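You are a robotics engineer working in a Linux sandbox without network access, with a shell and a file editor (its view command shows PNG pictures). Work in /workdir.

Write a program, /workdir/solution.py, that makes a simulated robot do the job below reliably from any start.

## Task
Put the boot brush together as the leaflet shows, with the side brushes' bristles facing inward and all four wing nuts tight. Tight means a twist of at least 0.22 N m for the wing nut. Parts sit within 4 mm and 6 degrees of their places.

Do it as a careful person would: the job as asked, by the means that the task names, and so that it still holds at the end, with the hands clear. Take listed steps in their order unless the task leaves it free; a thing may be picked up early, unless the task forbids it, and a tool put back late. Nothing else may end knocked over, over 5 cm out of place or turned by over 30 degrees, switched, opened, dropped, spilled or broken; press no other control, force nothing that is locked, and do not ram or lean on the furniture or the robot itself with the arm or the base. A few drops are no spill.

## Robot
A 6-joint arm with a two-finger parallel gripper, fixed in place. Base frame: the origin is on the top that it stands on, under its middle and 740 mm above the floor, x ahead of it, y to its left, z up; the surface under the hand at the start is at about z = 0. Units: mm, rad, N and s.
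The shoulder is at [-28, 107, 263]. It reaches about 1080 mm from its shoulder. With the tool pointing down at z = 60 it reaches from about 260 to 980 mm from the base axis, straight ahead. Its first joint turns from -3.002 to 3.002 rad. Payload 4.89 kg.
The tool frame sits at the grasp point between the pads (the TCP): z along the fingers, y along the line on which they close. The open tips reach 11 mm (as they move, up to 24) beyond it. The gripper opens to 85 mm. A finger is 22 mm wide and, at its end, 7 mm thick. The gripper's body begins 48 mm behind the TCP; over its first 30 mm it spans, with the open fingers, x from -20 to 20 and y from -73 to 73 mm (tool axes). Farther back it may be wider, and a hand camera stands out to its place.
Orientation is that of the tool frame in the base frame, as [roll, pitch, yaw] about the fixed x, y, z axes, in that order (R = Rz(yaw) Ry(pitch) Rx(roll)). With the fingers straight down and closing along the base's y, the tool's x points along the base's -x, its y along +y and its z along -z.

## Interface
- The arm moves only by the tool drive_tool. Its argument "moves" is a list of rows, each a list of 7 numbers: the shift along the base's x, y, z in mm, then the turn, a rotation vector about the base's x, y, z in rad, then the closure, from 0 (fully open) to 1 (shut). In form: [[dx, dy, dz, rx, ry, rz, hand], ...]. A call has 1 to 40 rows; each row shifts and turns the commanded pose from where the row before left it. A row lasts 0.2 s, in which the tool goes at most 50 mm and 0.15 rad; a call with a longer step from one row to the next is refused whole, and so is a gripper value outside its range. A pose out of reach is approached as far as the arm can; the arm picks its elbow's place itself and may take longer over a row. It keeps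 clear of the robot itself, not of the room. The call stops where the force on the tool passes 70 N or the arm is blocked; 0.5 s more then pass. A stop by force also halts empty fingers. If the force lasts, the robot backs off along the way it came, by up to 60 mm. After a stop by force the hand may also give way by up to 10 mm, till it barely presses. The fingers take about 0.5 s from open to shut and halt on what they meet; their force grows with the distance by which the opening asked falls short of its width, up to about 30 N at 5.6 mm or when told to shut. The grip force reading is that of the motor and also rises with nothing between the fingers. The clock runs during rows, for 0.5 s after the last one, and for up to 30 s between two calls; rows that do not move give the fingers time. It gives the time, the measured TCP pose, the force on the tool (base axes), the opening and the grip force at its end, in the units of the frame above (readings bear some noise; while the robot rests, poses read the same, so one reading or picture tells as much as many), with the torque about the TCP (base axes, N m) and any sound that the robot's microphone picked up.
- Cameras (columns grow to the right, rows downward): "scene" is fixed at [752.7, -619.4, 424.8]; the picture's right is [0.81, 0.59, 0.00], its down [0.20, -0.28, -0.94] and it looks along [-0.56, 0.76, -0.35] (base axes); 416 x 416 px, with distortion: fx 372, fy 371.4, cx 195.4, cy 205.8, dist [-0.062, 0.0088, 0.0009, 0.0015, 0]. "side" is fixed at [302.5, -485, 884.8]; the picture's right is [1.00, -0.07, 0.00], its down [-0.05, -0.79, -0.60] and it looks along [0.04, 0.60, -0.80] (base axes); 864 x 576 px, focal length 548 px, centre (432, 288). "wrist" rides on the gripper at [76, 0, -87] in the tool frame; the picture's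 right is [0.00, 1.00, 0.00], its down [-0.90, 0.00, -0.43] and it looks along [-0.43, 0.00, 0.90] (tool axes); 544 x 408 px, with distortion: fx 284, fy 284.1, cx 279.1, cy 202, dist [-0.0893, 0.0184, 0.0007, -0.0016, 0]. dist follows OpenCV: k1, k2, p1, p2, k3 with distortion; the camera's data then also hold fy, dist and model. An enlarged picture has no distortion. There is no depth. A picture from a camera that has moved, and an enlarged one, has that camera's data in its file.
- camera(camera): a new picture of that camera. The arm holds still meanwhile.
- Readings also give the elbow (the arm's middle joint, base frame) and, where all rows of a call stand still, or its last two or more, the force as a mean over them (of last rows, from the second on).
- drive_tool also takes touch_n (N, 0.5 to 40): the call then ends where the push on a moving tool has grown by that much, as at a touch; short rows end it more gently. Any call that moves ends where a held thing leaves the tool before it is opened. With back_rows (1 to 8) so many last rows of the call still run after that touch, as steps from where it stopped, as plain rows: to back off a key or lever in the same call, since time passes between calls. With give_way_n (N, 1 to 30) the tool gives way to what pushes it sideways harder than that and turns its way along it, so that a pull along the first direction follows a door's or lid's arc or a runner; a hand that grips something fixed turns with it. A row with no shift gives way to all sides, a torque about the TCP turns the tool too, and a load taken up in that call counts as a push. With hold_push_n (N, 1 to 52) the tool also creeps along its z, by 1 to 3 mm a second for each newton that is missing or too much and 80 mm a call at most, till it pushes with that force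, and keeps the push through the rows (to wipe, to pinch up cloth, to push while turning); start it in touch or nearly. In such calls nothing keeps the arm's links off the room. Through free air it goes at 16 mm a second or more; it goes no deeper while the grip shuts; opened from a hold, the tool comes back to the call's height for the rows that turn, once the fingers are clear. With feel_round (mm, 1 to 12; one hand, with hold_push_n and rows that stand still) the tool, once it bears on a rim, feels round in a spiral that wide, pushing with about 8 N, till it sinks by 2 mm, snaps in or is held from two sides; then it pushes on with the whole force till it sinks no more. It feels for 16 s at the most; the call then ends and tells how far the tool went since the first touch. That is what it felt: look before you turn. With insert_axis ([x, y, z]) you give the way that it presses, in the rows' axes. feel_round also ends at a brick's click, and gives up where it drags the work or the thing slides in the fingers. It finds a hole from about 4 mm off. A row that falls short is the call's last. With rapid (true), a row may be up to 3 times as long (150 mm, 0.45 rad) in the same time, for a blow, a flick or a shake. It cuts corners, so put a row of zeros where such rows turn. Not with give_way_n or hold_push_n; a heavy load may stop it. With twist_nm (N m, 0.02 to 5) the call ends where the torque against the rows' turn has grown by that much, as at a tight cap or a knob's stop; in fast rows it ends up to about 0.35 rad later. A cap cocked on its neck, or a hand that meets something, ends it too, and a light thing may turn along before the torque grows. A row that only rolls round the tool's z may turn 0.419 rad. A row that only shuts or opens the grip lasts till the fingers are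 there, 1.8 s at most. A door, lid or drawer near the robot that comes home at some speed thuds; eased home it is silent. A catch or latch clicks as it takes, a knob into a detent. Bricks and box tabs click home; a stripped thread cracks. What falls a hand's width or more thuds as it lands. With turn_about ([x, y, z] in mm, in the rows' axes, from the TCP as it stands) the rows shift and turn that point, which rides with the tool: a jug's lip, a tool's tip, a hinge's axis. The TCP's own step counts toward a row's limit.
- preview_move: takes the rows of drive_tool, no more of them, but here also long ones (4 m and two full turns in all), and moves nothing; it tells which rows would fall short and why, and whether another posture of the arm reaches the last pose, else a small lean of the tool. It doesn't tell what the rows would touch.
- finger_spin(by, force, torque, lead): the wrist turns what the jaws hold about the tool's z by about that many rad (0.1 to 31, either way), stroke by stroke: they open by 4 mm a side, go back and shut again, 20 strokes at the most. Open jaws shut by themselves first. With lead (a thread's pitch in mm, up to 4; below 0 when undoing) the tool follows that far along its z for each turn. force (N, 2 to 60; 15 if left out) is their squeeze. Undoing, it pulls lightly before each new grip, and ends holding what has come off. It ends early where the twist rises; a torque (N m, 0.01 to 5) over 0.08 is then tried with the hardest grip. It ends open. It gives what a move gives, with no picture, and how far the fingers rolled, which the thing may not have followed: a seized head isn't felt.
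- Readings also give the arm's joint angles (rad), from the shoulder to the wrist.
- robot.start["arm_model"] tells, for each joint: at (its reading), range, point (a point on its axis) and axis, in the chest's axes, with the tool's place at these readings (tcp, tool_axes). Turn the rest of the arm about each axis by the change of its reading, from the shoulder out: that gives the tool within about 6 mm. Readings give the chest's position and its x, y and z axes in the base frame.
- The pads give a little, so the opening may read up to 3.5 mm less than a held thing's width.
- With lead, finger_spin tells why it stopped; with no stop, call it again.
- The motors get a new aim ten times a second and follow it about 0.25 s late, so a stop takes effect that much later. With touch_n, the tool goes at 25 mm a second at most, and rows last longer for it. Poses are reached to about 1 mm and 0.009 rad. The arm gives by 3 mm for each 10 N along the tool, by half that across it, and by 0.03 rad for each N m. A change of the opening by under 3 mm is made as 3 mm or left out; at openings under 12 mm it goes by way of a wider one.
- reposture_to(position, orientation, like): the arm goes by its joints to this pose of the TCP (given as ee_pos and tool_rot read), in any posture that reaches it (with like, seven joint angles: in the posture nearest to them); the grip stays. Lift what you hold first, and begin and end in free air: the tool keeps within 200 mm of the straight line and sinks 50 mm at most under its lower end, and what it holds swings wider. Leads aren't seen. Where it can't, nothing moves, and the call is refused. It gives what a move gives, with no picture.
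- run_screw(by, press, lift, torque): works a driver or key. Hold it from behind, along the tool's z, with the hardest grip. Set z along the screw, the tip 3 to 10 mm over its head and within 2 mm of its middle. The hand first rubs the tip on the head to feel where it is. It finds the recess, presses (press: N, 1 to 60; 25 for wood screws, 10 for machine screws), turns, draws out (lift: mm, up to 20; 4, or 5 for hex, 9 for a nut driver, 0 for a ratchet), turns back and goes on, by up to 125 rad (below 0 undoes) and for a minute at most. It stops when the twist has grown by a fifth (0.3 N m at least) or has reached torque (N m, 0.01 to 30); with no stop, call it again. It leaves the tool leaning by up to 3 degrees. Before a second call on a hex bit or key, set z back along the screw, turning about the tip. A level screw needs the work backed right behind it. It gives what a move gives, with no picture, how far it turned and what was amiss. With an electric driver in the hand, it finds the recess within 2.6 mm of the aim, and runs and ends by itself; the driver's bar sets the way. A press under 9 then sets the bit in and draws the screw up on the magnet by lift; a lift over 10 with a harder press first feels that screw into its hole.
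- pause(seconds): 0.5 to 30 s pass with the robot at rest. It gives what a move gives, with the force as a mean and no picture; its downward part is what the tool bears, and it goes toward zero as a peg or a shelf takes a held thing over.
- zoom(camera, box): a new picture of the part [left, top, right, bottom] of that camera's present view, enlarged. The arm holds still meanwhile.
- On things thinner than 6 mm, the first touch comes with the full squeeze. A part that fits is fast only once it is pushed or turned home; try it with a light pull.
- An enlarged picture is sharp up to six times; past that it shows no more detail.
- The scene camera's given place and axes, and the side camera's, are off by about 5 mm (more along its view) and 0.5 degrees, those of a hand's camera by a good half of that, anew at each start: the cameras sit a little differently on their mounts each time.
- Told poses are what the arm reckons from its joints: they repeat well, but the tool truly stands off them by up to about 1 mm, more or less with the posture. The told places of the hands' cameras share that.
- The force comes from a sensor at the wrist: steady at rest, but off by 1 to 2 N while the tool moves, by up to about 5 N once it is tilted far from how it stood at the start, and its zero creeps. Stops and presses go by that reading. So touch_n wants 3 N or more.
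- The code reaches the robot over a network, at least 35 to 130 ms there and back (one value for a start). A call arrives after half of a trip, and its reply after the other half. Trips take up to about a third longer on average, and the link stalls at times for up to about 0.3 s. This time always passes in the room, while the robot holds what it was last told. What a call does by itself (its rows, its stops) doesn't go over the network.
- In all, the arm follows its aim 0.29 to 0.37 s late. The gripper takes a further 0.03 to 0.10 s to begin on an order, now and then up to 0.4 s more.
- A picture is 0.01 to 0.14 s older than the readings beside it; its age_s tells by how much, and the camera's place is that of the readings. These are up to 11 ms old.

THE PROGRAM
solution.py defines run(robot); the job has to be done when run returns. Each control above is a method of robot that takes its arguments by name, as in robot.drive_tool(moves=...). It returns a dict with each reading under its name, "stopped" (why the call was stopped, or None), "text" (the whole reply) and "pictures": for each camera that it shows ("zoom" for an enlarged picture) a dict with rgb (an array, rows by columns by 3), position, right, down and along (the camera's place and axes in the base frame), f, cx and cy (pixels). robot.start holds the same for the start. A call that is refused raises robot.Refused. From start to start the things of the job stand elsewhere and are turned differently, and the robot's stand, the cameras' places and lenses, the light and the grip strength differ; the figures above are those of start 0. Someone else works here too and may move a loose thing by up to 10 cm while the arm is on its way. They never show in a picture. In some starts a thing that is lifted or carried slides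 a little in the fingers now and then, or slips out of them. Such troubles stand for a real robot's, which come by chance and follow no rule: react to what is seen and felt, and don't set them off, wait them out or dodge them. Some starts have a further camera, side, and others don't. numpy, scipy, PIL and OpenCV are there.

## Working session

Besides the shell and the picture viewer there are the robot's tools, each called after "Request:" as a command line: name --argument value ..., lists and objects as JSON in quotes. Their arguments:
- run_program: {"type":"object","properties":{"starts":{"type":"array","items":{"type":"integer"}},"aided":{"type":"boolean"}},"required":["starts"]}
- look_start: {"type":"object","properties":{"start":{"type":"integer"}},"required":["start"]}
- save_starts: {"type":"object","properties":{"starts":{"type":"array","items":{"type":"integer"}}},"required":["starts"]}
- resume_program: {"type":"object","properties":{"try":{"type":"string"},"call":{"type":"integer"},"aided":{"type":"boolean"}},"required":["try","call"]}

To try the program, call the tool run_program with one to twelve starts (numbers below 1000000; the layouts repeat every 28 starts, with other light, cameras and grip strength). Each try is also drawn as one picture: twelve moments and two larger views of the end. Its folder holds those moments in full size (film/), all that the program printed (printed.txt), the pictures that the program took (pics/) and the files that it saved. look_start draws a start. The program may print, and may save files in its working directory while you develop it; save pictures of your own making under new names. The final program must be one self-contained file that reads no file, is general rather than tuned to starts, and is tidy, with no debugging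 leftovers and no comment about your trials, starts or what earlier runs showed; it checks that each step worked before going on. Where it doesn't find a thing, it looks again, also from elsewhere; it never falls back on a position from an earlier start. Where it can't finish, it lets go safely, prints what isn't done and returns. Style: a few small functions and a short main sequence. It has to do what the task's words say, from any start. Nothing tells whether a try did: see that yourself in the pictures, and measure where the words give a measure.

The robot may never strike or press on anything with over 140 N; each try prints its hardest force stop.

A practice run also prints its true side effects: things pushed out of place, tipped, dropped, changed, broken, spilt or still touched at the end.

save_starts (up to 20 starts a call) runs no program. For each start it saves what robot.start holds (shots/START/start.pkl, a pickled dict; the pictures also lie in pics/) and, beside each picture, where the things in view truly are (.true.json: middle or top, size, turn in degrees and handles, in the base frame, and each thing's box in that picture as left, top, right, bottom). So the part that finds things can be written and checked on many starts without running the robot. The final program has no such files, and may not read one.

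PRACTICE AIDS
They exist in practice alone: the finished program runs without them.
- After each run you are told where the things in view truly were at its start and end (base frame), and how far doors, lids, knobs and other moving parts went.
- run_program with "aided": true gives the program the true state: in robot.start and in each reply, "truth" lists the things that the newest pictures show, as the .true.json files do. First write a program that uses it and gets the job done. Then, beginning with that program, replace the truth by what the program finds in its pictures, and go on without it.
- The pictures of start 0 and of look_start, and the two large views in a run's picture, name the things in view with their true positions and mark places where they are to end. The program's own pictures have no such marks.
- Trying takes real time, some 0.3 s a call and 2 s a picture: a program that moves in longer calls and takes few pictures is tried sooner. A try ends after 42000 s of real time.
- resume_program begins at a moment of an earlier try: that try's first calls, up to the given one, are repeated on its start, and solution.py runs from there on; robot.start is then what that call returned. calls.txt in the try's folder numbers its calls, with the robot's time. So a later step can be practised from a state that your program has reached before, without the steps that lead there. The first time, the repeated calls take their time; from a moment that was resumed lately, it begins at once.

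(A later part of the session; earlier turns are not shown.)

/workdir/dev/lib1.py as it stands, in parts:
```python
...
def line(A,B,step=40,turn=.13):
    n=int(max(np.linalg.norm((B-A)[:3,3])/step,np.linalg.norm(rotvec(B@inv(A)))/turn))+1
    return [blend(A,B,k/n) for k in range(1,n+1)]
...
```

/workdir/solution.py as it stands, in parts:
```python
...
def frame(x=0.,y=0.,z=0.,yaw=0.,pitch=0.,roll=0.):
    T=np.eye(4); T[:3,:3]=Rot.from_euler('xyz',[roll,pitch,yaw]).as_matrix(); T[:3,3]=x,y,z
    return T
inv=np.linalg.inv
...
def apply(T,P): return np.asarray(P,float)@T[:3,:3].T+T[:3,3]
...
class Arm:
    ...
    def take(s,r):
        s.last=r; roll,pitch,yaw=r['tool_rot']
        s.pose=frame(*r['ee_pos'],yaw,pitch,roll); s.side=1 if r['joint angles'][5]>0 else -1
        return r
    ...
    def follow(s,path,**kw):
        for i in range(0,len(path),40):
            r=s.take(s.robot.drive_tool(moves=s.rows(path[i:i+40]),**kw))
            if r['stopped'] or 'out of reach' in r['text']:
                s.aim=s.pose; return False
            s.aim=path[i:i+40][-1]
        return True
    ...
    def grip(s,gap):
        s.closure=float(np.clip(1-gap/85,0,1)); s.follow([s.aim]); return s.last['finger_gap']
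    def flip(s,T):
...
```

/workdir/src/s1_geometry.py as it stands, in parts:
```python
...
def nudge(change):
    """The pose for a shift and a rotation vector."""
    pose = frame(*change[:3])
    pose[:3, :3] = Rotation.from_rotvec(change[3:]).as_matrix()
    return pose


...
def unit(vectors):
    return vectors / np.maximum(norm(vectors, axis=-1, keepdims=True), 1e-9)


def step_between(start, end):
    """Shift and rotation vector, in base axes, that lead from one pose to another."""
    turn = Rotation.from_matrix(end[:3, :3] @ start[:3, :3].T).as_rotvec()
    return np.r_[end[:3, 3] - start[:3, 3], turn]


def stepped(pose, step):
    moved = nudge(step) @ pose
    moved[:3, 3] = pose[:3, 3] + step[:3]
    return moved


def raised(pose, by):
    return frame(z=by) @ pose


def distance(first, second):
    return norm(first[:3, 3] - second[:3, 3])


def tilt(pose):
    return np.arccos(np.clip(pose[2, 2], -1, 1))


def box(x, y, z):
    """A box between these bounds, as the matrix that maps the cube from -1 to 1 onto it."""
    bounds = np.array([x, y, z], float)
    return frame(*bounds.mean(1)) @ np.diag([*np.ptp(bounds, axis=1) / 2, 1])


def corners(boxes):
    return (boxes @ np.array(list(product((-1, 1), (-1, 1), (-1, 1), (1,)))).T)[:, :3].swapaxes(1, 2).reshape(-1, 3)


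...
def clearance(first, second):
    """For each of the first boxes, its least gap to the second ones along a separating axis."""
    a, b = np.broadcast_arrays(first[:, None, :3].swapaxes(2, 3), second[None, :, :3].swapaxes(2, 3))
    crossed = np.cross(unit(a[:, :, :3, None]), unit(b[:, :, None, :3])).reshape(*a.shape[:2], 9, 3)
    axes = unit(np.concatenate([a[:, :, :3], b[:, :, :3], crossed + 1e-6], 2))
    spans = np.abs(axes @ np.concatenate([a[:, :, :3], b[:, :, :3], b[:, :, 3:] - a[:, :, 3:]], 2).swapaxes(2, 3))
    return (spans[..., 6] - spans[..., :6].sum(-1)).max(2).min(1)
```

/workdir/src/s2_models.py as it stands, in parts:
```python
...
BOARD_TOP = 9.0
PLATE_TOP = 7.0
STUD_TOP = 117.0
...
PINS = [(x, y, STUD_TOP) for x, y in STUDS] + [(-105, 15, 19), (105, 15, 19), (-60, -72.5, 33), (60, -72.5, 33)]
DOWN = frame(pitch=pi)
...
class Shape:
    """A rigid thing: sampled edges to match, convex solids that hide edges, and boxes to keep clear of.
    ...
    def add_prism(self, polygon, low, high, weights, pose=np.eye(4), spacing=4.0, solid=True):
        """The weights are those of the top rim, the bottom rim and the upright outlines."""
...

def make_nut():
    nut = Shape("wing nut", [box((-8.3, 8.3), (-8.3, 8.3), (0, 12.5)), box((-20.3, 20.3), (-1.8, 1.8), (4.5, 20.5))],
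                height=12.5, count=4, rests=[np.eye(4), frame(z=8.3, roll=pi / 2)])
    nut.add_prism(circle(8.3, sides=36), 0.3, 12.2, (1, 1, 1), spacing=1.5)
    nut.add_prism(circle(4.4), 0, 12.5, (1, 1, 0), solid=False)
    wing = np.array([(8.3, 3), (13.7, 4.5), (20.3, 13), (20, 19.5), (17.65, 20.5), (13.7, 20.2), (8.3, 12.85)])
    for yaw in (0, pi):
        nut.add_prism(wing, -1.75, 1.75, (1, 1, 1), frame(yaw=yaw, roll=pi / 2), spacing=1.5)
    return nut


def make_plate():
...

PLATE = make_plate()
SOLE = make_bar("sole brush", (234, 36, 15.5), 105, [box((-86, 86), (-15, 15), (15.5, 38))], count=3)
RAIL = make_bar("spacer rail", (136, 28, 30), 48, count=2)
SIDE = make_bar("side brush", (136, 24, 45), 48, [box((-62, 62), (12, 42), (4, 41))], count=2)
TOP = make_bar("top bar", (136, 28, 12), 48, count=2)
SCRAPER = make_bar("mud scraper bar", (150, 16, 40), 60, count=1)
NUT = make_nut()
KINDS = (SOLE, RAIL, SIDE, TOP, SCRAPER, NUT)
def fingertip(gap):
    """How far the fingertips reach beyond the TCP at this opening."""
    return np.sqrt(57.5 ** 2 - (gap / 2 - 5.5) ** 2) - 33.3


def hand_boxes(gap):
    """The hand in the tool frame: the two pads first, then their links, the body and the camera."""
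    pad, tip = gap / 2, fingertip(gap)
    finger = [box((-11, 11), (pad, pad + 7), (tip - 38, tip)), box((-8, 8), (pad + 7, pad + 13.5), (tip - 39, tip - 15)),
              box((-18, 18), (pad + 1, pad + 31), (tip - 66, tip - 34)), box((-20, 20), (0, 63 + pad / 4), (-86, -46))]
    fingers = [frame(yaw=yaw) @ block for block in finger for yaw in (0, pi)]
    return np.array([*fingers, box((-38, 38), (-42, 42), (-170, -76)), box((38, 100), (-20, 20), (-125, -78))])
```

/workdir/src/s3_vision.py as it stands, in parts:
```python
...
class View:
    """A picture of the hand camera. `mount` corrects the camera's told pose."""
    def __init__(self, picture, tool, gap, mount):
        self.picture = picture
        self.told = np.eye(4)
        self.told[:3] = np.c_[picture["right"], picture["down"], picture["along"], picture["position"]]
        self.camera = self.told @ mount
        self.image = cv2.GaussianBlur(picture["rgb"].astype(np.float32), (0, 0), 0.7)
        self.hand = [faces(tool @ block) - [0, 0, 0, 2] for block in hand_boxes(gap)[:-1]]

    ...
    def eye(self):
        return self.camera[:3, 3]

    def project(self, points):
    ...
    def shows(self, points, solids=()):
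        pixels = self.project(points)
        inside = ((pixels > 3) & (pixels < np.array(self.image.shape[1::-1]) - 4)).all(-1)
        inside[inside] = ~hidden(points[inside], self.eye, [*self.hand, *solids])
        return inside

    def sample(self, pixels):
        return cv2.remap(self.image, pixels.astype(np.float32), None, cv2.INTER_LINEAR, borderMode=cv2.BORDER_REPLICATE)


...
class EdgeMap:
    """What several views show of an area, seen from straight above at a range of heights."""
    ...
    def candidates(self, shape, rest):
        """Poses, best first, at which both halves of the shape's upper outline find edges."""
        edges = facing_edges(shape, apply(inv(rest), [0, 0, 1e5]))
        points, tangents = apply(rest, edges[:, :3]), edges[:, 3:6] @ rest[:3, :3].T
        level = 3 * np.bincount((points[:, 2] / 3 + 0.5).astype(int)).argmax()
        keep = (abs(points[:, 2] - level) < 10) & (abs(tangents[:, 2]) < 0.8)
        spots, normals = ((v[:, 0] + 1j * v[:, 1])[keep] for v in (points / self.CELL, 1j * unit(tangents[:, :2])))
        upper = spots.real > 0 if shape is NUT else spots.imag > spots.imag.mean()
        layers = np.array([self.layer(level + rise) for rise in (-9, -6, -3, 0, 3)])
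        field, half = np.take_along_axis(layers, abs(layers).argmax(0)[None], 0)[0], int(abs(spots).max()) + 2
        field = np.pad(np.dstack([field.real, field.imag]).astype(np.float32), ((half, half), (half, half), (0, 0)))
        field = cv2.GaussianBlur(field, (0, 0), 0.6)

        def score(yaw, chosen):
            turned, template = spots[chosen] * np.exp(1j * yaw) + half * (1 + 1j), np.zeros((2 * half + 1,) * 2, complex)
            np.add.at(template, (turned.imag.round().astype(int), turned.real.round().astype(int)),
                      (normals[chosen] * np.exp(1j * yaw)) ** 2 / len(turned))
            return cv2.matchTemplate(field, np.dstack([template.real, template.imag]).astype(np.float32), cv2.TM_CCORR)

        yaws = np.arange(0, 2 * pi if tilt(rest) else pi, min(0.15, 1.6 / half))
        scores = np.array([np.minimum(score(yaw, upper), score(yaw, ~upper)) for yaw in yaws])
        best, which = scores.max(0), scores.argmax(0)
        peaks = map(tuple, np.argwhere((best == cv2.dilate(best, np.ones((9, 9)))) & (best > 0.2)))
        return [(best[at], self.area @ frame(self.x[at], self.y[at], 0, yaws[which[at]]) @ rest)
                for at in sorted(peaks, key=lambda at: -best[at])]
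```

```bash
cd /workdir/src && python3 - <<'E'
s=open('s2_models.py').read()
s=s.replace('''PLATE = make_plate()
''','''def make_leaflet():
    panel = frame(y=-96, roll=-pi / 6) @ box((-210, 210), (0, 150), (0, 306))
    return Shape("leaflet", [panel]).add_prism(np.array([(-96, 0), (96, 0), (57, 265)]), -210, 210, (1, 1, 1),
                                               frame(yaw=pi / 2, roll=pi / 2), spacing=8)


PLATE = make_plate()
LEAFLET = make_leaflet()
''')
s=s.replace("[box((-86, 86), (-15, 15), (15.5, 38))], count=3)","[box((-86, 86), (-13, 13), (15.5, 38))],\n                count=3, grip=(-18, 18), depths=(13, 11))")
s=s.replace("48, count=2)\nSIDE","48, count=2, grip=(-14, 14), depths=(14, 6.5))\nSIDE")
s=s.replace("(4, 41))], count=2)","(4, 41))],\n                count=2, grip=(-12, 42), depths=(26, 16))")
s=s.replace("(136, 28, 12), 48, count=2)","(136, 28, 12), 48, count=2, grip=(-14, 14), depths=(9.5,))")
s=s.replace("60, count=1)","60, count=1, grip=(-8, 8), depths=(22, 14))")
open('s2_models.py','w').write(s)
E
cat > s4_arm.py <<'E'
from s3_vision import *
# ---------------------------------------------------------------- the arm

SHOULDER = np.array([60.0, 0.0, 263.0])
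ROBOT_BODY = np.array([box((-120, 152), (-210, 135), (0, 100)), box((-5, 125), (-65, 65), (0, 330))])
NORMAL, FLIPPED = 1, -1


class Setback(Exception):
    """A step did not work; a fresh attempt may."""


def arm_state(tool, posture):
    """The six joint angles for this tool pose, and a frame at the wrist whose x leads to the fourth joint."""
    axis = tool[:3, 2]
    wrist = tool[:3, 3] - 242 * axis - SHOULDER
    swing = np.arctan2(wrist[1], wrist[0]) - np.arcsin(min(1, 134 / norm(wrist[:2])))
    ahead, left, up = frame(yaw=swing)[:3, :3].T
    link = posture * unit(np.cross(left, axis))
    out, rise = (wrist + 100 * link) @ ahead, (wrist + 100 * link) @ up
    span = np.clip(np.hypot(out, rise), 40, 816.9)
    elbow = np.arccos((span ** 2 - 425 ** 2 - 392 ** 2) / (2 * 425 * 392))
    lift = np.arctan2(out, rise) - np.arccos((425 ** 2 + span ** 2 - 392 ** 2) / (2 * 425 * span))
    bend = (lift + elbow - np.arctan2(link @ up, -link @ ahead) + 1.4) % (2 * pi) - 1.4
    roll = np.arctan2(np.cross(link, tool[:3, 0]) @ axis, link @ tool[:3, 0])
    joint = np.eye(4)
    joint[:3] = np.c_[link, left, np.cross(link, left), wrist + SHOULDER]
    return np.array([swing, lift, elbow, bend, posture * np.arccos(axis @ left), roll]), joint


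def in_reach(tool, posture):
    (swing, lift, elbow, bend, wrist, roll), joint = arm_state(tool, posture)
    meets_pole = swing > 0.55 and lift < -0.22
    return (abs(swing) < 2.9 and -1 < lift < 1.9 and 0.3 < elbow < 2.75 and -1.13 < bend < 4.7 and 0.25 < abs(wrist) < 2.9
            and abs(roll) < 3.02 and norm((joint[:3, 3] - SHOULDER)[:2]) > 150 and not meets_pole)


def wrist_boxes(tool, posture):
    return np.array([tool @ box((-42, 42), (-42, 42), (-290, -170)),
                     arm_state(tool, posture)[1] @ box((55, 145), (-180, 50), (-45, 45))])


def straight(start, end, stride=40.0):
    step = step_between(start, end)
    count = int(max(norm(step[:3]) / stride, norm(step[3:]) / 0.13)) + 1
    return [stepped(start, step * k / count) for k in range(1, count + 1)]


def arc(start, end, posture, inward):
    """A swing about the first joint, drawn inward on its way, that turns the last joint within its range."""
    change = arm_state(end, posture)[0] - arm_state(start, posture)[0]
    spin = change[0] - change[5]
    rest = step_between(start, frame(yaw=-spin) @ end)[3:]
    first, last = (np.array([np.arctan2(y, x), np.hypot(x, y), z]) for x, y, z in (p[:3, 3] - SHOULDER for p in (start, end)))
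    length = norm((last - first) * [max(first[1], last[1]), 1, 1]) + pi * inward
    count, path = int(max(length / 40, (abs(spin) + norm(rest)) / 0.13)) + 1, []
    for share in np.arange(1, count + 1) / count:
        angle, radius, height = first + (last - first) * share - [0, inward * np.sin(pi * share), 0]
        path.append(frame(yaw=spin * share) @ nudge([0, 0, 0, *rest * share]) @ start)
        path[-1][:3, 3] = SHOULDER + [radius * np.cos(angle), radius * np.sin(angle), height]
    return path


class Arm:
    """The robot's controls in terms of poses. `aim` is the commanded pose, `pose` the measured one."""

    def __init__(self, robot):
        self.robot, self.opening = robot, 85.0
        self.read(robot.start)
        self.aim = self.pose

    def read(self, reply):
        self.pose = frame(*reply["ee_pos"], *reply["tool_rot"][::-1])
        self.posture = NORMAL if reply["joint angles"][5] > 0 else FLIPPED
        self.gap, self.stopped = reply["finger_gap"], reply["stopped"]
        return reply

    def rows(self, path):
        closure = float(np.clip(1 - self.opening / 85, 0, 1))
        return [[*step_between(start, end).tolist(), closure] for start, end in zip([self.aim, *path], path)]

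    def can_follow(self, path):
        path = path[::-(len(path) // 40 + 1)][::-1]
        return "every row is in reach" in self.robot.preview_move(moves=self.rows(path))["text"]

    def follow(self, path, **stops):
        """Drives along the path; tells whether it came to the end."""
        for begin in range(0, len(path), 40):
            piece = path[begin:begin + 40]
            reply = self.read(self.robot.drive_tool(moves=self.rows(piece), **stops))
            self.aim = piece[-1]
            if self.stopped or "out of reach" in reply["text"]:
                self.aim = self.pose
                return False
        return True

    def run(self, path, **stops):
        if not self.follow(path, **stops):
            raise Setback(f"a move ended early ({self.stopped or 'out of reach'})")

    def move(self, goal, **stops):
        self.run(straight(self.aim, goal), **stops)

    def feel(self, goal, force):
        """Moves slowly toward the goal; tells whether it met something on the way."""
        return not self.follow(straight(self.aim, goal, 4.0), touch_n=force)

    def settle(self, goal, lever=20.0, within=0.4):
        """Corrects the aim until the measured pose is true to the goal at `lever` mm from the TCP."""
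        self.move(goal)
        for _ in range(6):
            error = step_between(self.pose, goal)
            if norm(error[:2]) + lever * max(0, abs(error[5]) - 0.003) < within and abs(error[2]) < 1:
                return
            self.move(stepped(self.aim, 0.7 * error))

    def grip(self, opening):
        self.opening = opening
        self.follow([self.aim])
        return self.gap

    def flip(self):
        angles = np.insert(arm_state(self.aim, -self.posture)[0], 2, 0)
        self.read(self.robot.reposture_to(position=self.aim[:3, 3].tolist(), like=angles.tolist(),
                                          orientation=Rotation.from_matrix(self.aim[:3, :3]).as_euler("xyz").tolist()))
E
cat > s5_bench.py <<'E'
from s4_arm import *
# ---------------------------------------------------------------- knowing the bench and moving over it

LOOSE = (10, 10, 6, 0.15, 0.1, 0.2)
HAND_MARGINS = np.array([0, 0, 0, 0, 2, 2, 3, 3, 4, 4, 10, 10])


class Part:
    def __init__(self, shape, pose):
        self.shape, self.pose = shape, pose

    @property
    def boxes(self):
        return self.pose @ self.shape.boxes

    @property
    def middle(self):
        return corners(self.boxes).mean(0)


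class Bench:
    """Where everything is believed to be, and the looks and moves that keep clear of it."""

    def __init__(self, robot):
        self.arm, self.mount = Arm(robot), np.eye(4)
        self.plate = self.leaflet = self.held = self.grasp = None
        self.loose, self.fitted = [], []

    def things(self, without=None):
        return [part for part in (self.plate, self.leaflet, *self.fitted, *self.loose) if part not in (None, without)]

    def obstacles(self, without=None):
        floor = [box((-900, 1200), (-1200, 1200), (-50, 0))]
        if self.plate:
            floor.append(self.plate.pose @ box((-385, 385), (-195, 115), (-BOARD_TOP, 0)))
        if not self.leaflet:
            floor.append(box((-900, 1200), (-1200, 1200), (0, 150)))
        return np.concatenate([floor, *(part.boxes for part in self.things(without))])

    def room(self, tool, gap, posture, obstacles):
        """How far hand and wrist stay from the obstacles and the robot's body, beyond their own margins."""
        boxes = np.concatenate([tool @ hand_boxes(gap), wrist_boxes(tool, posture)])
        return min((clearance(boxes, obstacles) - HAND_MARGINS).min(), clearance(boxes, ROBOT_BODY).min() - 8)

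    def is_open_air(self, tool, posture, obstacles):
        if not in_reach(tool, posture) or self.room(tool, self.arm.opening, posture, obstacles) < 10:
            return False
        return not self.held or clearance(tool @ inv(self.grasp) @ self.held.shape.boxes, np.r_[obstacles, ROBOT_BODY]).min() > 12

    def route(self, goal):
        """Up, across and down to the goal, as low as is clear; None if there is no such way."""
        arm, obstacles = self.arm, self.obstacles(self.held)
        for inward, height in product((0, 60, 130), (110, 150, 180, 210, 250, 300, 380)):
            up, over = (raised(pose, max(0, height - pose[2, 3])) for pose in (arm.aim, goal))
            across = arc(up, over, arm.posture, inward)
            if all(self.is_open_air(pose, arm.posture, obstacles) for pose in [up, *across][::-1]):
                path = straight(arm.aim, up) + across + straight(over, goal)
                if arm.can_follow(path):
                    return path
        return None

    def travel(self, goal):
        path = self.route(goal)
        if not path:
            raise Setback("there is no clear way")
        self.arm.run(path)

    def adopt(self, posture):
        """Changes the wrist's posture, in free air well away from the leaflet."""
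        if posture != self.arm.posture:
            x, y = (self.plate.pose[:3, 3] - SHOULDER)[:2]
            beside = frame(*SHOULDER[:2], yaw=max(np.arctan2(y, x) - 0.8, -0.8))
            self.travel(beside @ frame(340, 0, 250, pi / 2) @ DOWN)
            self.arm.flip()

    def look(self, at=None, zoom=1):
        """A picture of the hand camera, if need be enlarged around a point."""
        arm = self.arm
        view = View(arm.robot.camera(camera="wrist")["pictures"]["wrist"], arm.pose, arm.gap, self.mount)
        if zoom > 1:
            size = np.array(view.image.shape[1::-1])
            corner = np.clip(view.project(at) - size / zoom / 2, 0, size - size / zoom)
            reply = arm.robot.zoom(camera="wrist", box=np.r_[corner, corner + size / zoom].astype(int).tolist())
            view = View(reply["pictures"]["zoom"], arm.pose, arm.gap, self.mount)
        return view

    def view_from_above(self, point, away, heading, period=pi):
        """Brings the camera over a point, as near to the heading and as straight above as the arm allows."""
        choices = sorted(product(np.arange(-4, 4) * pi / 4, (0.18, 0, 0.35, -0.2, 0.55, -0.4)),
                         key=lambda c: abs(np.sin(c[0] * pi / period)) + 2.5 * abs(c[1] - 0.18))
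        goals = [frame(*point, heading + turn, lean) @ frame(x=60 - 0.18 * away, z=away) @ DOWN for turn, lean in choices]
        for posture in (self.arm.posture, -self.arm.posture):
            obstacles = self.obstacles()
            for goal in [goal for goal in goals if self.is_open_air(goal, posture, obstacles)][:6]:
                self.adopt(posture)
                if path := self.route(goal):
                    return self.arm.run(path)
        raise Setback("there is no place to look from")


def find_plate(bench):
    """Finds the plate from high up, then fits it and the hand camera's mount to views from all sides."""
    arm = bench.arm
    arm.move(raised(arm.aim, max(0, 380 - arm.aim[2, 3])))
    for turn in (0.2, -0.4, 0.8, -1.0, 1.4):
        arm.run(arc(arm.aim, frame(yaw=turn) @ frame(410, 0, 460, 0, 0.3) @ DOWN, arm.posture, 0))
        views = [bench.look()]
        found = EdgeMap(views, frame(yaw=turn) @ frame(400, 0, BOARD_TOP + 3), (560, 900)).candidates(PLATE, np.eye(4))
        fits = [fit(views, PLATE, pose @ frame(z=-3, yaw=yaw), (10, 10, 3, 0.01, 0.01, 0.1), 8)
                for _, pose in found[:3] for yaw in (0, pi)]
        if fits and (best := max(fits, key=lambda f: f.quality)).quality > 0.55:
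            break
    else:
        raise Setback("the plate is not to be seen")
    bench.plate = Part(PLATE, frame(*best.pose[:2, 3], BOARD_TOP, heading_of(best.pose)))
    return views


def heading_of(pose):
    return np.arctan2(pose[1, 0], pose[0, 0])


def find_leaflet(bench, views):
    guesses = [bench.plate.pose @ frame(x, y, -BOARD_TOP) for x in range(-140, 200, 20) for y in (226, 242)]
    best = max((fit(views, LEAFLET, guess, (20, 15, 1, 0.001, 0.001, 0.06), 12) for guess in guesses), key=lambda f: f.quality)
    if best.quality < 0.5:
        best.pose = bench.plate.pose @ frame(0, 225, -BOARD_TOP) @ np.diag([2.0, 1, 1, 1])
    bench.leaflet = Part(LEAFLET, best.pose)


def calibrate(bench, views):
    plate = bench.plate
    for turn, x in ((pi / 2, 0), (0, -40), (-pi / 2, 0), (pi, 40)):
        bench.view_from_above(apply(plate.pose, [x, 0, 0]), 240, heading_of(plate.pose) + turn, 2 * pi)
        views = [*views, bench.look()]
    result = fit(views, PLATE, plate.pose, (8, 8, 0.3, 0.001, 0.001, 0.02), 9, mount=bench.mount)
    if result.quality < 0.55:
        raise Setback("the plate does not match its pictures")
    plate.pose, bench.mount = result.pose, result.mount


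def with_bristles_seen(views, pose):
    """Of a side brush's pose and its half turn, the one that has the black bristles on its +y side."""
    def brightness(pose):
        points = apply(pose, list(product(range(-54, 55, 6), range(16, 33, 4), [38])))
        return np.median(np.concatenate([view.sample(view.project(points)[None])[0].sum(1)[view.shows(points)] for view in views]))
    return min((pose, pose @ frame(yaw=pi)), key=brightness)


def survey(bench):
    """Looks over the whole table and lists the loose parts."""
    plate, views = bench.plate.pose, []
    for x, y in ((-290, 90), (-290, -70), (-290, -230), (0, -150), (0, 30), (290, 90), (290, -70), (290, -230), (270, -360)):
        bench.view_from_above(apply(plate, [x, y, 20]), 290, heading_of(plate) + pi / 2)
        views.append(bench.look())
    edge_map, found = EdgeMap(views, plate @ frame(0, -100), (960, 720)), []
    for shape in KINDS:
        for rest in shape.rests if shape.count > sum(part.shape is shape for part in bench.fitted) else ():
            for _, guess in edge_map.candidates(shape, rest)[:shape.count + 10]:
                result = fit(views, shape, with_bristles_seen(views, guess) if shape is SIDE else guess, LOOSE, 7)
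                found.append((result.quality, Part(shape, result.pose)))
    bench.loose = []
    for quality, part in sorted(found, key=lambda item: -item[0]):
        wanted = part.shape.count > sum(other.shape is part.shape for other in bench.things())
        taken = np.concatenate([other.boxes for other in bench.things()])
        if wanted and quality > (0.4 if part.shape is NUT else 0.62) and clearance(part.boxes, taken).min() > -5:
            bench.loose.append(part)
    return views
E
cat > /workdir/dev/build.py <<'E'
import sys,glob,re
parts=[re.sub(r'^from s\d_\w+ import \*\n','',open(f).read()) for f in sorted(glob.glob('/workdir/src/s?_*.py'))]
src='\n\n'.join(parts)
for extra in sys.argv[1:]: src+='\n\n'+open('/workdir/dev/'+extra+'.py').read()
open('/workdir/solution.py','w').write(src)
print(len(src.splitlines()),'lines')
E
cat > /workdir/dev/hook.py <<'E'
import pickle, time as _time, traceback as _tb, sys as _sys
LOG=open('log.txt','w'); SHOTS=[]; TRUTH={}; STATE={}
np.set_printoptions(suppress=True,precision=2,linewidth=200)
def log(*a): print('%6.1f'%STATE.get('clock',0),*a,file=LOG,flush=True)
def caller(n=3):
    return '/'.join(f.name for f in _tb.extract_stack()[::-1] if f.name not in('caller','call','_fit','follow','run','_run','<module>','move','<listcomp>','<genexpr>','_init'))[:60].split('/main')[0]
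class Spy:
    def __init__(s,r): s.r=r; s.start=r.start; s.Refused=r.Refused; s.n=0
    def __getattr__(s,name):
        def call(**kw):
            s.n+=1; out=getattr(s.r,name)(**kw); STATE['clock']=out.get('clock',STATE.get('clock',0)); STATE['last']=out
            for t in out.get('truth') or []: TRUTH[(t['name'],tuple(np.round(np.array(t['centre'])/8)))]=t
            if name=='preview_move':
                if 'every row' not in out['text']: log('#%d preview'%s.n,out['text'][:150].replace('\n',' '))
            elif name not in('camera','zoom'):
                STATE['q']=out['joint angles']
                if len(kw)>1 or out['stopped'] or 'out of reach' in out['text'] or STATE.get('verbose'):
                    log('#%d'%s.n,name,{k:v for k,v in kw.items() if k not in('moves','like','position','orientation')},'->',out['stopped'],out['ee_pos'],'F',out['wrist_force'],'M',out['wrist_torque'],'gap',out['finger_gap'],out.get('sound') or '',caller())
            return out
        return call
_vinit=View.__init__
def _init(self,picture,tool,gap,mount):
    _vinit(self,picture,tool,gap,mount); self.id=len(SHOTS)
    p=dict(picture); p['rgb']=cv2.imencode('.jpg',p['rgb'][...,::-1],[1,96])[1]
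    SHOTS.append(dict(tag=caller(),pic=p,pose=tool,gap=gap,mount=mount,clock=STATE.get('clock'),truth=STATE['last'].get('truth'),fits=[]))
View.__init__=_init
_fit0=fit
def _fit(views,shape,guess,spread,reach=4.0,others=(),mount=None):
    r=_fit0(views,shape,guess,spread,reach,others,mount); c=caller()
    if c.split('/')[0] not in('survey','find_plate','find_leaflet','detect'):
        log('fit',shape.name,[v.id for v in views],'q %.2f'%r.quality,'d',step_between(np.eye(4),inv(guess)@r.pose)*[1,1,1,57.3,57.3,57.3],c.split('/')[:2])
        for v in views: SHOTS[v.id]['fits'].append((shape.name,r.pose,guess))
    return r
fit=_fit
_run=globals().get('run')
def run(robot):
    t0=_time.time()
    try: (globals().get('experiment') or _run)(Spy(robot))
    except BaseException: _tb.print_exc(); log(_tb.format_exc()); raise
    finally:
        pickle.dump(SHOTS,open('shots.pkl','wb')); print('real %.0f s, cpu %.0f s, sim %.0f s, %d pictures'%(_time.time()-t0,_time.process_time(),STATE.get('clock',0),len(SHOTS)))
E
cat > /workdir/dev/e5.py <<'E'
def experiment(robot):
    b=Bench(robot); a=b.arm
    views=find_plate(b); calibrate(b,views); views+=survey(b); find_leaflet(b,views)
    P=b.plate.pose; log('plate',P[:3,3],heading_of(P),'mount',step_between(np.eye(4),b.mount)); log('leaflet',(inv(P)@b.leaflet.pose)[:3,3])
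    for p in b.loose: log(p.shape.name,(inv(P)@p.pose)[:3,3].round(),round(np.degrees(heading_of(inv(P)@p.pose))),'tilt',round(np.degrees(tilt(p.pose))))
    print([sum(p.shape is k for p in b.loose) for k in KINDS])
    if robot.start['ee_pos'][0]!=426.0: return
    STATE['verbose']=0
    for gap in (85,50,28,3):
        b.travel(P@frame(0,15,150,pi/2)@DOWN); a.grip(gap); a.move(P@frame(0,15,45,pi/2)@DOWN); a.feel(P@frame(0,15,5,pi/2)@DOWN,4)
        log('TIP',gap,a.gap,'z',a.pose[2,3],'model',16+fingertip(a.gap)); a.move(raised(a.aim,40))
    def probe(part,x,y,z,yaw=0):
        T=part.pose@frame(x,y,z+fingertip(0),yaw)@DOWN
        for T in (T,T@frame(yaw=pi)):
            if in_reach(T,a.posture): break
        b.travel(raised(T,70)); a.move(raised(T,8)); a.feel(raised(T,-12),4)
        log('PROBE',part.shape.name,x,y,'top at',(inv(part.pose)@a.pose)[2,3]-fingertip(0)); a.move(raised(T,20))
    a.grip(0)
    rho=lambda p:norm(p.middle[:2]-SHOULDER[:2])
    so=max([p for p in b.loose if p.shape is SOLE],key=rho)
    probe(so,0,0,38); probe(so,107,0,15.5)
    si=min([p for p in b.loose if p.shape is SIDE],key=rho)
    probe(si,0,0,45); probe(si,0,30,41)
    ra=max([p for p in b.loose if p.shape is RAIL],key=rho); probe(ra,0,0,30)
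    for part,y,z,o in ((si,15,30,72),(so,0,24,56),(so,0,3,56)):
        T=part.pose@frame(0,y,z+fingertip(o-18))@DOWN
        for T in (T,T@frame(yaw=pi)):
            if in_reach(T,a.posture): break
        b.travel(raised(T,90)); a.grip(o); a.feel(T,5); log('GRIP',part.shape.name,z,a.grip(0),STATE['last']['grip_force']); b.look(); a.grip(o); a.move(raised(T,80))
E
cd /workdir && python3 dev/build.py hook e5
```

```text
743 lines
```

Request:
run_program --starts '[0]'

```text
start 0: the program ran to its end; ended at 197 s after 116 calls; force stops 0; side effects: none; picture: runs/008_start0/film.png
truly, at the start (base frame, mm): mud scraper bar middle [456.0, -25.0, 29.0], turned -45.0 degrees; sole brush middle [224.0, 125.0, 28.0], turned -45.0 degrees; sole brush middle [41.0, 288.0, 28.0], turned -45.0 degrees; sole brush middle [387.0, -139.0, 26.0], turned -90.0 degrees; spacer rail middle [216.0, 385.0, 24.0], turned -45.0 degrees; side brush middle [159.0, 442.0, 32.0], turned -45.0 degrees; top bar middle [160.0, 529.0, 15.0], turned -47.0 degrees; spacer rail middle [484.0, 117.0, 24.0], turned -45.0 degrees; side brush middle [541.0, 60.0, 32.0], turned 135.0 degrees; top bar middle [610.0, -28.0, 15.0], turned -44.0 degrees; wing nut middle [14.0, 417.0, 19.0], turned 45.0 degrees; wing nut middle [53.0, 378.0, 19.0], turned 45.0 degrees; wing nut middle [92.0, 339.0, 19.0], turned 45.0 degrees; wing nut middle [131.0, 300.0, 19.0], turned 45.0 degrees; boot brush leaflet middle [509.0, 380.0, 133.0], turned -44.0 degrees; boot brush plate middle [329.0, 230.0, 67.0], turned -45.0 degrees
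truly, at the end (base frame, mm): mud scraper bar middle [456.0, -25.0, 29.0], turned -45.0 degrees; sole brush middle [224.0, 125.0, 28.0], turned -45.0 degrees; sole brush middle [41.0, 288.0, 28.0], turned -45.0 degrees; sole brush middle [387.0, -139.0, 26.0], turned -90.0 degrees; spacer rail middle [216.0, 385.0, 24.0], turned -45.0 degrees; side brush middle [159.0, 442.0, 32.0], turned -45.0 degrees; top bar middle [160.0, 529.0, 15.0], turned -47.0 degrees; spacer rail middle [484.0, 117.0, 24.0], turned -45.0 degrees; side brush middle [541.0, 60.0, 32.0], turned 135.0 degrees; top bar middle [610.0, -28.0, 15.0], turned -44.0 degrees; wing nut middle [14.0, 417.0, 19.0], turned 45.0 degrees; wing nut middle [53.0, 378.0, 19.0], turned 45.0 degrees; wing nut middle [92.0, 339.0, 19.0], turned 45.0 degrees; wing nut middle [131.0, 300.0, 19.0], turned 45.0 degrees; yellow bottle cap middle [366.0, -164.0, -178.0], turned -45.0 degrees; pink bottle cap middle [424.0, -106.0, -178.0], turned -45.0 degrees
[3, 2, 2, 2, 1, 4]
real 231 s, cpu 32 s, sim 197 s, 17 pictures
```

```bash
cd /workdir; grep -v drive_tool runs/008_start0/log.txt | cut -c1-200; grep drive_tool runs/008_start0/log.txt | cut -c1-220 | head -8
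```

```text
  28.4 fit plate [0, 1, 2, 3, 4] q 0.83 d [ 0.5   3.56 -0.06 -0.01  0.   -0.03] ['calibrate', 'experiment']
  52.8 plate [329.17 229.44   8.94] -0.7873499995575861 mount [-2.47 -0.52 -5.89 -0.01  0.01  0.  ]
  52.8 leaflet [ 20.7  233.67  -5.58]
  52.8 side brush [285.  30.  -0.] 90 tilt 0
  52.8 side brush [-285.   30.   -0.] -90 tilt 1
  52.8 mud scraper bar [270. -90.   0.] 0 tilt 0
  52.8 spacer rail [-190.   30.   -0.] 90 tilt 1
  52.8 spacer rail [190.  30.  -0.] 90 tilt 0
  52.8 top bar [381.  17.   0.] 91 tilt 0
  52.8 sole brush [   0. -148.   -1.] 0 tilt 2
  52.8 sole brush [-245. -162.   -2.] 0 tilt 2
  52.8 sole brush [ 302. -218.   -3.] 135 tilt 3
  52.8 top bar [-331.   92.   -1.] 88 tilt 2
  52.8 wing nut [-190.  -90.   -0.] 90 tilt 1
  52.8 wing nut [-244.  -90.    0.] 90 tilt 4
  52.8 wing nut [-300.  -90.   -0.] 90 tilt 2
  52.8 wing nut [-356.  -90.   -1.] 89 tilt 4
  87.9 TIP 85 85.1 z 27.7 model 26.67212185009953
  95.4 TIP 50 50.1 z 37.8 model 36.77446254934024
 102.6 TIP 28 28.3 z 40.5 model 39.54564627128449
 109.7 TIP 3 2.5 z 40.9 model 40.042719677392355
 119.2 PROBE sole brush 0 0 top at 38.54108127542954
 125.0 PROBE sole brush 107 0 top at 11.710466444240303
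 134.2 PROBE side brush 0 0 top at 44.62442086920657
 139.5 PROBE side brush 0 30 top at 40.610610143375375
 150.2 PROBE spacer rail 0 0 top at 29.760974416100062
 166.6 GRIP side brush 30 53.5 30.2
 182.6 GRIP sole brush 24 30.0 30.1
 194.2 GRIP sole brush 3 36.1 29.7
  87.9 #47 drive_tool {'touch_n': 4} -> stopped in row 10: the force on the tool changed by as much as was asked; the commanded pose now lies on the row's line, as far along as the tool got [339.7, 240.2, 27.7] F [-0.7, 
  95.4 #53 drive_tool {'touch_n': 4} -> stopped in row 7: the force on the tool changed by as much as was asked; the commanded pose now lies on the row's line, as far along as the tool got [339.5, 240.5, 37.8] F [0.1, -0
 102.6 #59 drive_tool {'touch_n': 4} -> stopped in row 6: the force on the tool changed by as much as was asked; the commanded pose now lies on the row's line, as far along as the tool got [340.2, 239.5, 40.5] F [-0.4, 0
 109.7 #65 drive_tool {'touch_n': 4} -> stopped in row 6: the force on the tool changed by as much as was asked; the commanded pose now lies on the row's line, as far along as the tool got [340.1, 240.1, 40.9] F [0.2, 0.
 119.2 #71 drive_tool {'touch_n': 4} -> stopped in row 5: the force on the tool changed by as much as was asked; the commanded pose now lies on the row's line, as far along as the tool got [385.8, -141.1, 68.4] F [-0.5, 
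 125.0 #76 drive_tool {'touch_n': 4} -> stopped in row 6: the force on the tool changed by as much as was asked; the commanded pose now lies on the row's line, as far along as the tool got [387.2, -33.6, 47.2] F [-1.0, 0
 134.2 #81 drive_tool {'touch_n': 4} -> stopped in row 5: the force on the tool changed by as much as was asked; the commanded pose now lies on the row's line, as far along as the tool got [149.0, 452.5, 77.5] F [-0.2, 0
 139.5 #86 drive_tool {'touch_n': 4} -> stopped in row 5: the force on the tool changed by as much as was asked; the commanded pose now lies on the row's line, as far along as the tool got [171.0, 430.4, 73.2] F [0.1, 0.
```

```bash
cd /workdir/src && python3 - <<'E'
s=open('s2_models.py').read()
s=s.replace("PLATE_TOP = 7.0","PLATE_TOP = 8.0")
s=s.replace("(234, 36, 15.5), 105, [box((-86, 86), (-13, 13), (15.5, 38))],\n                count=3, grip=(-18, 18), depths=(13, 11))","(234, 36, 14), 105, [box((-86, 86), (-15, 15), (14, 38))],\n                count=3, grip=(-15, 15), tips=(17, 24))")
s=s.replace("depths=(14, 6.5))","tips=(16, 25))").replace("depths=(26, 16))","tips=(18, 29))").replace("depths=(9.5,))","tips=(2.5,))").replace("depths=(22, 14))","tips=(18, 26))")
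s=s.replace("height=12.5, count=4,","height=12.5, hole=0, count=4, grip=(-20.3, 20.3),")
s=s.replace("nut = Shape(\"wing nut\", [box((-8.3, 8.3), (-8.3, 8.3), (0, 12.5)), box((-20.3, 20.3), (-1.8, 1.8), (4.5, 20.5))],","nut = Shape(\"wing nut\", [box((-8.3, 8.3), (-8.3, 8.3), (0, 12.5)), box((-1.8, 1.8), (-20.3, 20.3), (4.5, 20.5))],")
s=s.replace("frame(z=8.3, roll=pi / 2)]","frame(z=8.3, pitch=pi / 2)]").replace("for yaw in (0, pi):\n        nut.add","for yaw in (-pi / 2, pi / 2):\n        nut.add")
s=s.replace("def make_nut():\n",'def make_nut():\n    """The wings spread along y; the frame lies on the underside of the hub."""\n')
open('s2_models.py','w').write(s)
s=open('s3_vision.py').read()
s=s.replace("upper = spots.real > 0 if shape is NUT else spots.imag > spots.imag.mean()","upper = spots.imag > spots.imag.mean()")
open('s3_vision.py','w').write(s)
s=open('s5_bench.py').read()
i=s.index("    def look(self"); j=s.index("    def view_from_above")
s=s[:i]+'''    def look(self, at=None, zoom=1):
        """A picture of the hand camera, if need be enlarged around a point."""
        arm = self.arm
        if zoom == 1:
            return View(arm.robot.camera(camera="wrist")["pictures"]["wrist"], arm.pose, arm.gap, self.mount)
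        size = np.array(self.lens.image.shape[1::-1])
        middle = self.lens.project(apply(self.lens.tool @ inv(arm.pose), at))
        corner = np.clip(middle - size / zoom / 2, 0, size - size / zoom)
        reply = arm.robot.zoom(camera="wrist", box=np.r_[corner, corner + size / zoom].astype(int).tolist())
        return View(reply["pictures"]["zoom"], arm.pose, arm.gap, self.mount)

'''+s[j:]
s=s.replace("        self.loose, self.fitted = [], []\n","        self.loose, self.fitted = [], []\n        self.lens = self.look()\n")
s=s.replace("    plate.pose, bench.mount = result.pose, result.mount\n","    plate.pose, bench.mount, bench.lens = result.pose, result.mount, views[-1]\n")
open('s5_bench.py','w').write(s)
s=open('s3_vision.py').read()
s=s.replace("        self.picture = picture\n","        self.picture, self.tool = picture, tool\n")
open('s3_vision.py','w').write(s)
E
cat > s6_handling.py <<'E'
from s5_bench import *
# ---------------------------------------------------------------- picking up and putting on

def width_of(shape):
    return shape.grip[1] - shape.grip[0]


def bar_grasps(shape):
    """Tool poses in the bar's frame, best first, from which the hand camera sees one of the holes."""
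    grasps = []
    for offset, turn, lean, tip in product(np.arange(-5, 6) * shape.hole / 7, (0, pi), (0, 0.2, 0.4, 0.6), shape.tips):
        height = tip + fingertip(width_of(shape)) * np.cos(lean) + 11 * np.sin(lean)
        grasp = frame(offset, np.mean(shape.grip), height, turn, lean) @ DOWN
        x, _, z = max(apply(inv(grasp), [[x, 0, shape.height] for x in (-shape.hole, shape.hole)]), key=lambda p: p[0])
        if 30 < x < 71 + 0.14 * (z + 87):
            grasps.append((abs(offset) / shape.hole + 1.5 * lean + (tip - shape.tips[0]) / 30, grasp))
    return [grasp for _, grasp in sorted(grasps, key=lambda item: item[0])]


def nut_grasps(leans):
    """Tool poses in the nut's frame that take it across its wing tips."""
    return [frame(z=16, yaw=turn, pitch=lean) @ frame(z=fingertip(41) - 9) @ DOWN for lean in leans for turn in (0, pi)]


def inspect(bench, part):
    """Measures a loose part in two close views."""
    views, heading = [], heading_of(part.pose) + pi / 2
    for sign in (-1, 1):
        if part.shape is NUT:
            bench.view_from_above(part.middle + sign * 45 * part.pose[:3, 1], 130, heading + pi / 2)
            views.append(bench.look(part.middle, 4))
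        else:
            bench.view_from_above(part.middle + sign * (part.pose[:3, :2] @ [40, 20]), 150, heading)
            views.append(bench.look())
    result = fit(views, part.shape, part.pose, LOOSE, 5, bench.things(part))
    if result.quality < (0.4 if part.shape is NUT else 0.55):
        raise Setback(f"the {part.shape.name} is no longer where it was")
    part.pose = with_bristles_seen(views, result.pose) if part.shape is SIDE else result.pose


def way_in(tool, rise):
    """The tool pose from which the open fingers come down onto a thing, square to their closing line."""
    closing = tool[:3, 1]
    return frame(*rise * unit([0, 0, 1] - closing[2] * closing)) @ tool


def choose_plan(bench, part, targets, grasps):
    """A grasp, opening and target with which the hand fits at both ends; None if there is none."""
    obstacles, width = bench.obstacles(part), width_of(part.shape)
    for (play, least), posture in product(((8, 2), (5, 1), (3, 0)), (bench.arm.posture, -bench.arm.posture)):
        def usable(tool, gap, least):
            return (all(in_reach(way_in(tool, rise), posture) for rise in (0, 60, max(60, 190 - tool[2, 3])))
                    and min(bench.room(tool, opening, posture, obstacles) for opening in (gap, width)) > least)

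        plans = ((grasp, target) for grasp in grasps if usable(part.pose @ grasp, width + 2 * play, least)
                 for target in targets if usable(target @ grasp, width + 4, 0))
        for _, (grasp, target) in zip(range(5), plans):
            bench.adopt(posture)
            bench.arm.grip(width + 2 * play)
            pick, place = part.pose @ grasp, target @ grasp
            if route := bench.route(way_in(pick, 50)):
                up, over = (raised(tool, max(0, 180 - tool[2, 3])) for tool in (pick, place))
                if bench.arm.can_follow([*route, pick, up, *arc(up, over, posture, 0), *straight(over, place)]):
                    bench.arm.run(route)
                    return grasp, target
    return None


def pick_up(bench, part, grasp):
    """From the pose above it: a last look, then feels down, grips and lifts."""
    arm, shape = bench.arm, part.shape
    view = bench.look(part.middle, 3 if shape is NUT else 1)
    result = fit([view], shape, part.pose, (1, 1, 1, 0.02, 0.02, 0.02), 2.5, bench.things(part))
    if result.quality < (0.3 if shape is NUT else 0.5):
        raise Setback(f"the {shape.name} has moved")
    part.pose = frame(z=part.pose[2, 3] - result.pose[2, 3]) @ result.pose
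    tool = part.pose @ grasp
    arm.settle(way_in(tool, 45), within=0.8)
    if arm.feel(tool, 6) and distance(arm.pose, tool) > 2:
        raise Setback(f"the fingers met something beside the {shape.name}")
    arm.settle(tool, within=0.7)
    if abs(arm.grip(0) - width_of(shape)) > 3:
        raise Setback(f"the fingers missed the {shape.name}")
    bench.held, bench.grasp = part, inv(part.pose) @ arm.pose
    bench.grasp[1, 3] = grasp[1, 3]
    arm.move(way_in(tool, 50))


def measure_hold(bench, view):
    """Finds how the held part sits in the fingers."""
    part = bench.held
    if abs(bench.arm.gap - width_of(part.shape)) > 3:
        raise Setback(f"the {part.shape.name} has slipped")
    result = fit([view], part.shape, view.tool @ inv(bench.grasp), (5, 1.5, 1, 0.01, 0.05, 0.02), 4)
    if result.quality < (0.3 if part.shape is NUT else 0.5):
        raise Setback(f"the {part.shape.name} has slid in the fingers")
    part.pose, bench.grasp = result.pose, inv(result.pose) @ view.tool


def measure_plate(bench, view):
    result = fit([view], PLATE, bench.plate.pose, (1.5, 1.5, 0.2, 0.0005, 0.0005, 0.004), 2.5, [bench.held, *bench.fitted])
    if result.quality < 0.4:
        raise Setback("the plate has moved")
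    bench.plate.pose = frame(*result.pose[:2, 3], BOARD_TOP, heading_of(result.pose))


def line_up(bench, seat):
    """Holds the part beside its studs, to see both in one picture."""
    for aside in sorted((-45, 45), key=lambda y: norm(apply(seat, [0, y, 0])[:2] - [0, -40])):
        beside = bench.plate.pose @ raised(seat, STUD_TOP + 18 - seat[2, 3]) @ frame(y=aside)
        if route := bench.route(beside @ bench.grasp):
            bench.arm.run(route)
            view = bench.look()
            measure_hold(bench, view)
            return measure_plate(bench, view)
    raise Setback("there is no clear way to the studs")


def slide_on(bench, seat):
    """Lowers the held bar over its two studs or pins until it rests on its seat."""
    arm, shape = bench.arm, bench.held.shape
    hole = apply(seat, [shape.hole, 0, 0])
    entry = min(PINS, key=lambda pin: norm(pin[:2] - hole[:2]))[2] - seat[2, 3]

    def tool(height, x=0.0, y=0.0, twist=0.0):
        return bench.plate.pose @ seat @ frame(x, y, height, twist / shape.hole) @ bench.grasp

    arm.move(tool(STUD_TOP + 18 - seat[2, 3]))
    arm.move(tool(entry + 18))
    for search in [(0, 0, 0), (1.3, 0, 0), (-1.3, 0, 0), (0, 1.3, 0), (0, -1.3, 0), (0, 0, 1.3), (0, 0, -1.3)]:
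        arm.settle(tool(entry + 3, *search), shape.hole)
        if not arm.feel(raised(arm.aim, -10), 12):
            break
    else:
        raise Setback(f"the {shape.name} does not find its studs")
    for force in (10, 20):
        arm.feel(raised(arm.aim, tool(-5)[2, 3] - arm.aim[2, 3]), force)
        if arm.pose[2, 3] < tool(2)[2, 3]:
            return
    raise Setback(f"the {shape.name} sticks on its studs")


def let_go(bench, rise=60):
    arm, part = bench.arm, bench.held
    part.pose, bench.held = arm.pose @ inv(bench.grasp), None
    arm.grip(width_of(part.shape) + 4)
    arm.feel(way_in(arm.aim, 25), 15)
    arm.move(way_in(arm.aim, rise - 25))


def fit_bar(bench, shape, seats):
    """Takes the nearest bar of this kind to the first seat, which may be listed both ways round."""
    place = apply(bench.plate.pose @ seats[0], [0, 0, 0])
    for part in sorted((part for part in bench.loose if part.shape is shape), key=lambda part: norm(part.middle - place)):
        inspect(bench, part)
        targets = [bench.plate.pose @ seat for seat in seats]
        if plan := choose_plan(bench, part, targets, bar_grasps(shape)):
            break
    else:
        raise Setback(f"no {shape.name} can be taken")
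    seat = inv(bench.plate.pose) @ plan[1]
    pick_up(bench, part, plan[0])
    line_up(bench, seat)
    slide_on(bench, seat)
    let_go(bench)
    result = fit([bench.look()], shape, bench.plate.pose @ seat, (2, 2, 3, 0.01, 0.03, 0.02), 3, bench.fitted)
    if result.quality < 0.45 or distance(result.pose, bench.plate.pose @ seat) > 3.5:
        raise Setback(f"the {shape.name} is not on its seat")
    part.pose = bench.plate.pose @ seat
    bench.loose.remove(part)
    bench.fitted.append(part)


def either_way(x, y, z, yaw):
    return [frame(x, y, z, yaw), frame(x, y, z, yaw + pi)]


BARS = [*((SOLE, either_way(0, y, 8, 0)) for y in (15, 63, -33)),
        *((RAIL, either_way(x, 15, 22, pi / 2)) for x in (-105, 105)),
        *((SIDE, [frame(x, 15, 52, np.sign(x) * pi / 2)]) for x in (-105, 105)),
        *((TOP, either_way(x, 15, 97, pi / 2)) for x in (-105, 105))]
E
cat > /workdir/dev/e6.py <<'E'
def experiment(robot):
    b=Bench(robot); a=b.arm
    views=find_plate(b); calibrate(b,views); views+=survey(b); find_leaflet(b,views)
    P=b.plate.pose; log('plate',P[:3,3],heading_of(P),'mount',step_between(np.eye(4),b.mount))
    print([sum(p.shape is k for p in b.loose) for k in KINDS])
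    for shape,seats in BARS:
        log('=====',shape.name,seats[0][:3,3])
        fit_bar(b,shape,seats); log('posture',a.posture,'grasp',step_between(DOWN,b.grasp),'plate',b.plate.pose[:2,3],'%.4f'%heading_of(b.plate.pose))
    a.move(raised(a.aim,40))
    log('DONE call',robot.n)
    pickle.dump(dict(plate=b.plate.pose,mount=b.mount,leaflet=b.leaflet.pose,loose=[(p.shape.name,p.pose) for p in b.loose],fitted=[(p.shape.name,p.pose) for p in b.fitted]),open('state.pkl','wb'))
E
cd /workdir && sed -i "s/out\['stopped'\],out\['ee_pos'\]/(out['stopped'] or '')[:48],out['ee_pos']/" dev/hook.py && python3 dev/build.py hook e6
```

```text
909 lines
```

Request:
run_program --starts '[0]'

```text
start 0: the program ran to its end; ended at 500 s after 358 calls; force stops 0; side effects: none; picture: runs/009_start0/film.png
truly, at the start (base frame, mm): mud scraper bar middle [456.0, -25.0, 29.0], turned -45.0 degrees; sole brush middle [224.0, 125.0, 28.0], turned -45.0 degrees; sole brush middle [41.0, 288.0, 28.0], turned -45.0 degrees; sole brush middle [387.0, -139.0, 26.0], turned -90.0 degrees; spacer rail middle [216.0, 385.0, 24.0], turned -45.0 degrees; side brush middle [159.0, 442.0, 32.0], turned -45.0 degrees; top bar middle [160.0, 529.0, 15.0], turned -47.0 degrees; spacer rail middle [484.0, 117.0, 24.0], turned -45.0 degrees; side brush middle [541.0, 60.0, 32.0], turned 135.0 degrees; top bar middle [610.0, -28.0, 15.0], turned -44.0 degrees; wing nut middle [14.0, 417.0, 19.0], turned 45.0 degrees; wing nut middle [53.0, 378.0, 19.0], turned 45.0 degrees; wing nut middle [92.0, 339.0, 19.0], turned 45.0 degrees; wing nut middle [131.0, 300.0, 19.0], turned 45.0 degrees; boot brush leaflet middle [509.0, 380.0, 133.0], turned -44.0 degrees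; boot brush plate middle [329.0, 230.0, 67.0], turned -45.0 degrees
truly, at the end (base frame, mm): mud scraper bar middle [456.0, -25.0, 29.0], turned -45.0 degrees; sole brush middle [340.0, 241.0, 36.0], turned -45.0 degrees; sole brush middle [373.0, 275.0, 36.0], turned -45.0 degrees; sole brush middle [305.0, 207.0, 36.0], turned 135.0 degrees; spacer rail middle [265.0, 314.0, 46.0], turned -45.0 degrees; side brush middle [275.0, 304.0, 84.0], turned -45.0 degrees; top bar middle [266.0, 316.0, 112.0], turned -45.0 degrees; spacer rail middle [414.0, 166.0, 46.0], turned -45.0 degrees; side brush middle [404.0, 178.0, 84.0], turned 135.0 degrees; top bar middle [414.0, 166.0, 112.0], turned -45.0 degrees; wing nut middle [14.0, 417.0, 19.0], turned 45.0 degrees; wing nut middle [53.0, 378.0, 19.0], turned 45.0 degrees; wing nut middle [92.0, 339.0, 19.0], turned 45.0 degrees; wing nut middle [131.0, 300.0, 19.0], turned 45.0 degrees; boot brush plate middle [329.0, 230.0, 67.0], turned -45.0 degrees; blue work board middle [301.0, 201.0, 5.0], turned -45.0 degrees
[3, 2, 2, 2, 1, 4]
real 596 s, cpu 37 s, sim 500 s, 60 pictures
```

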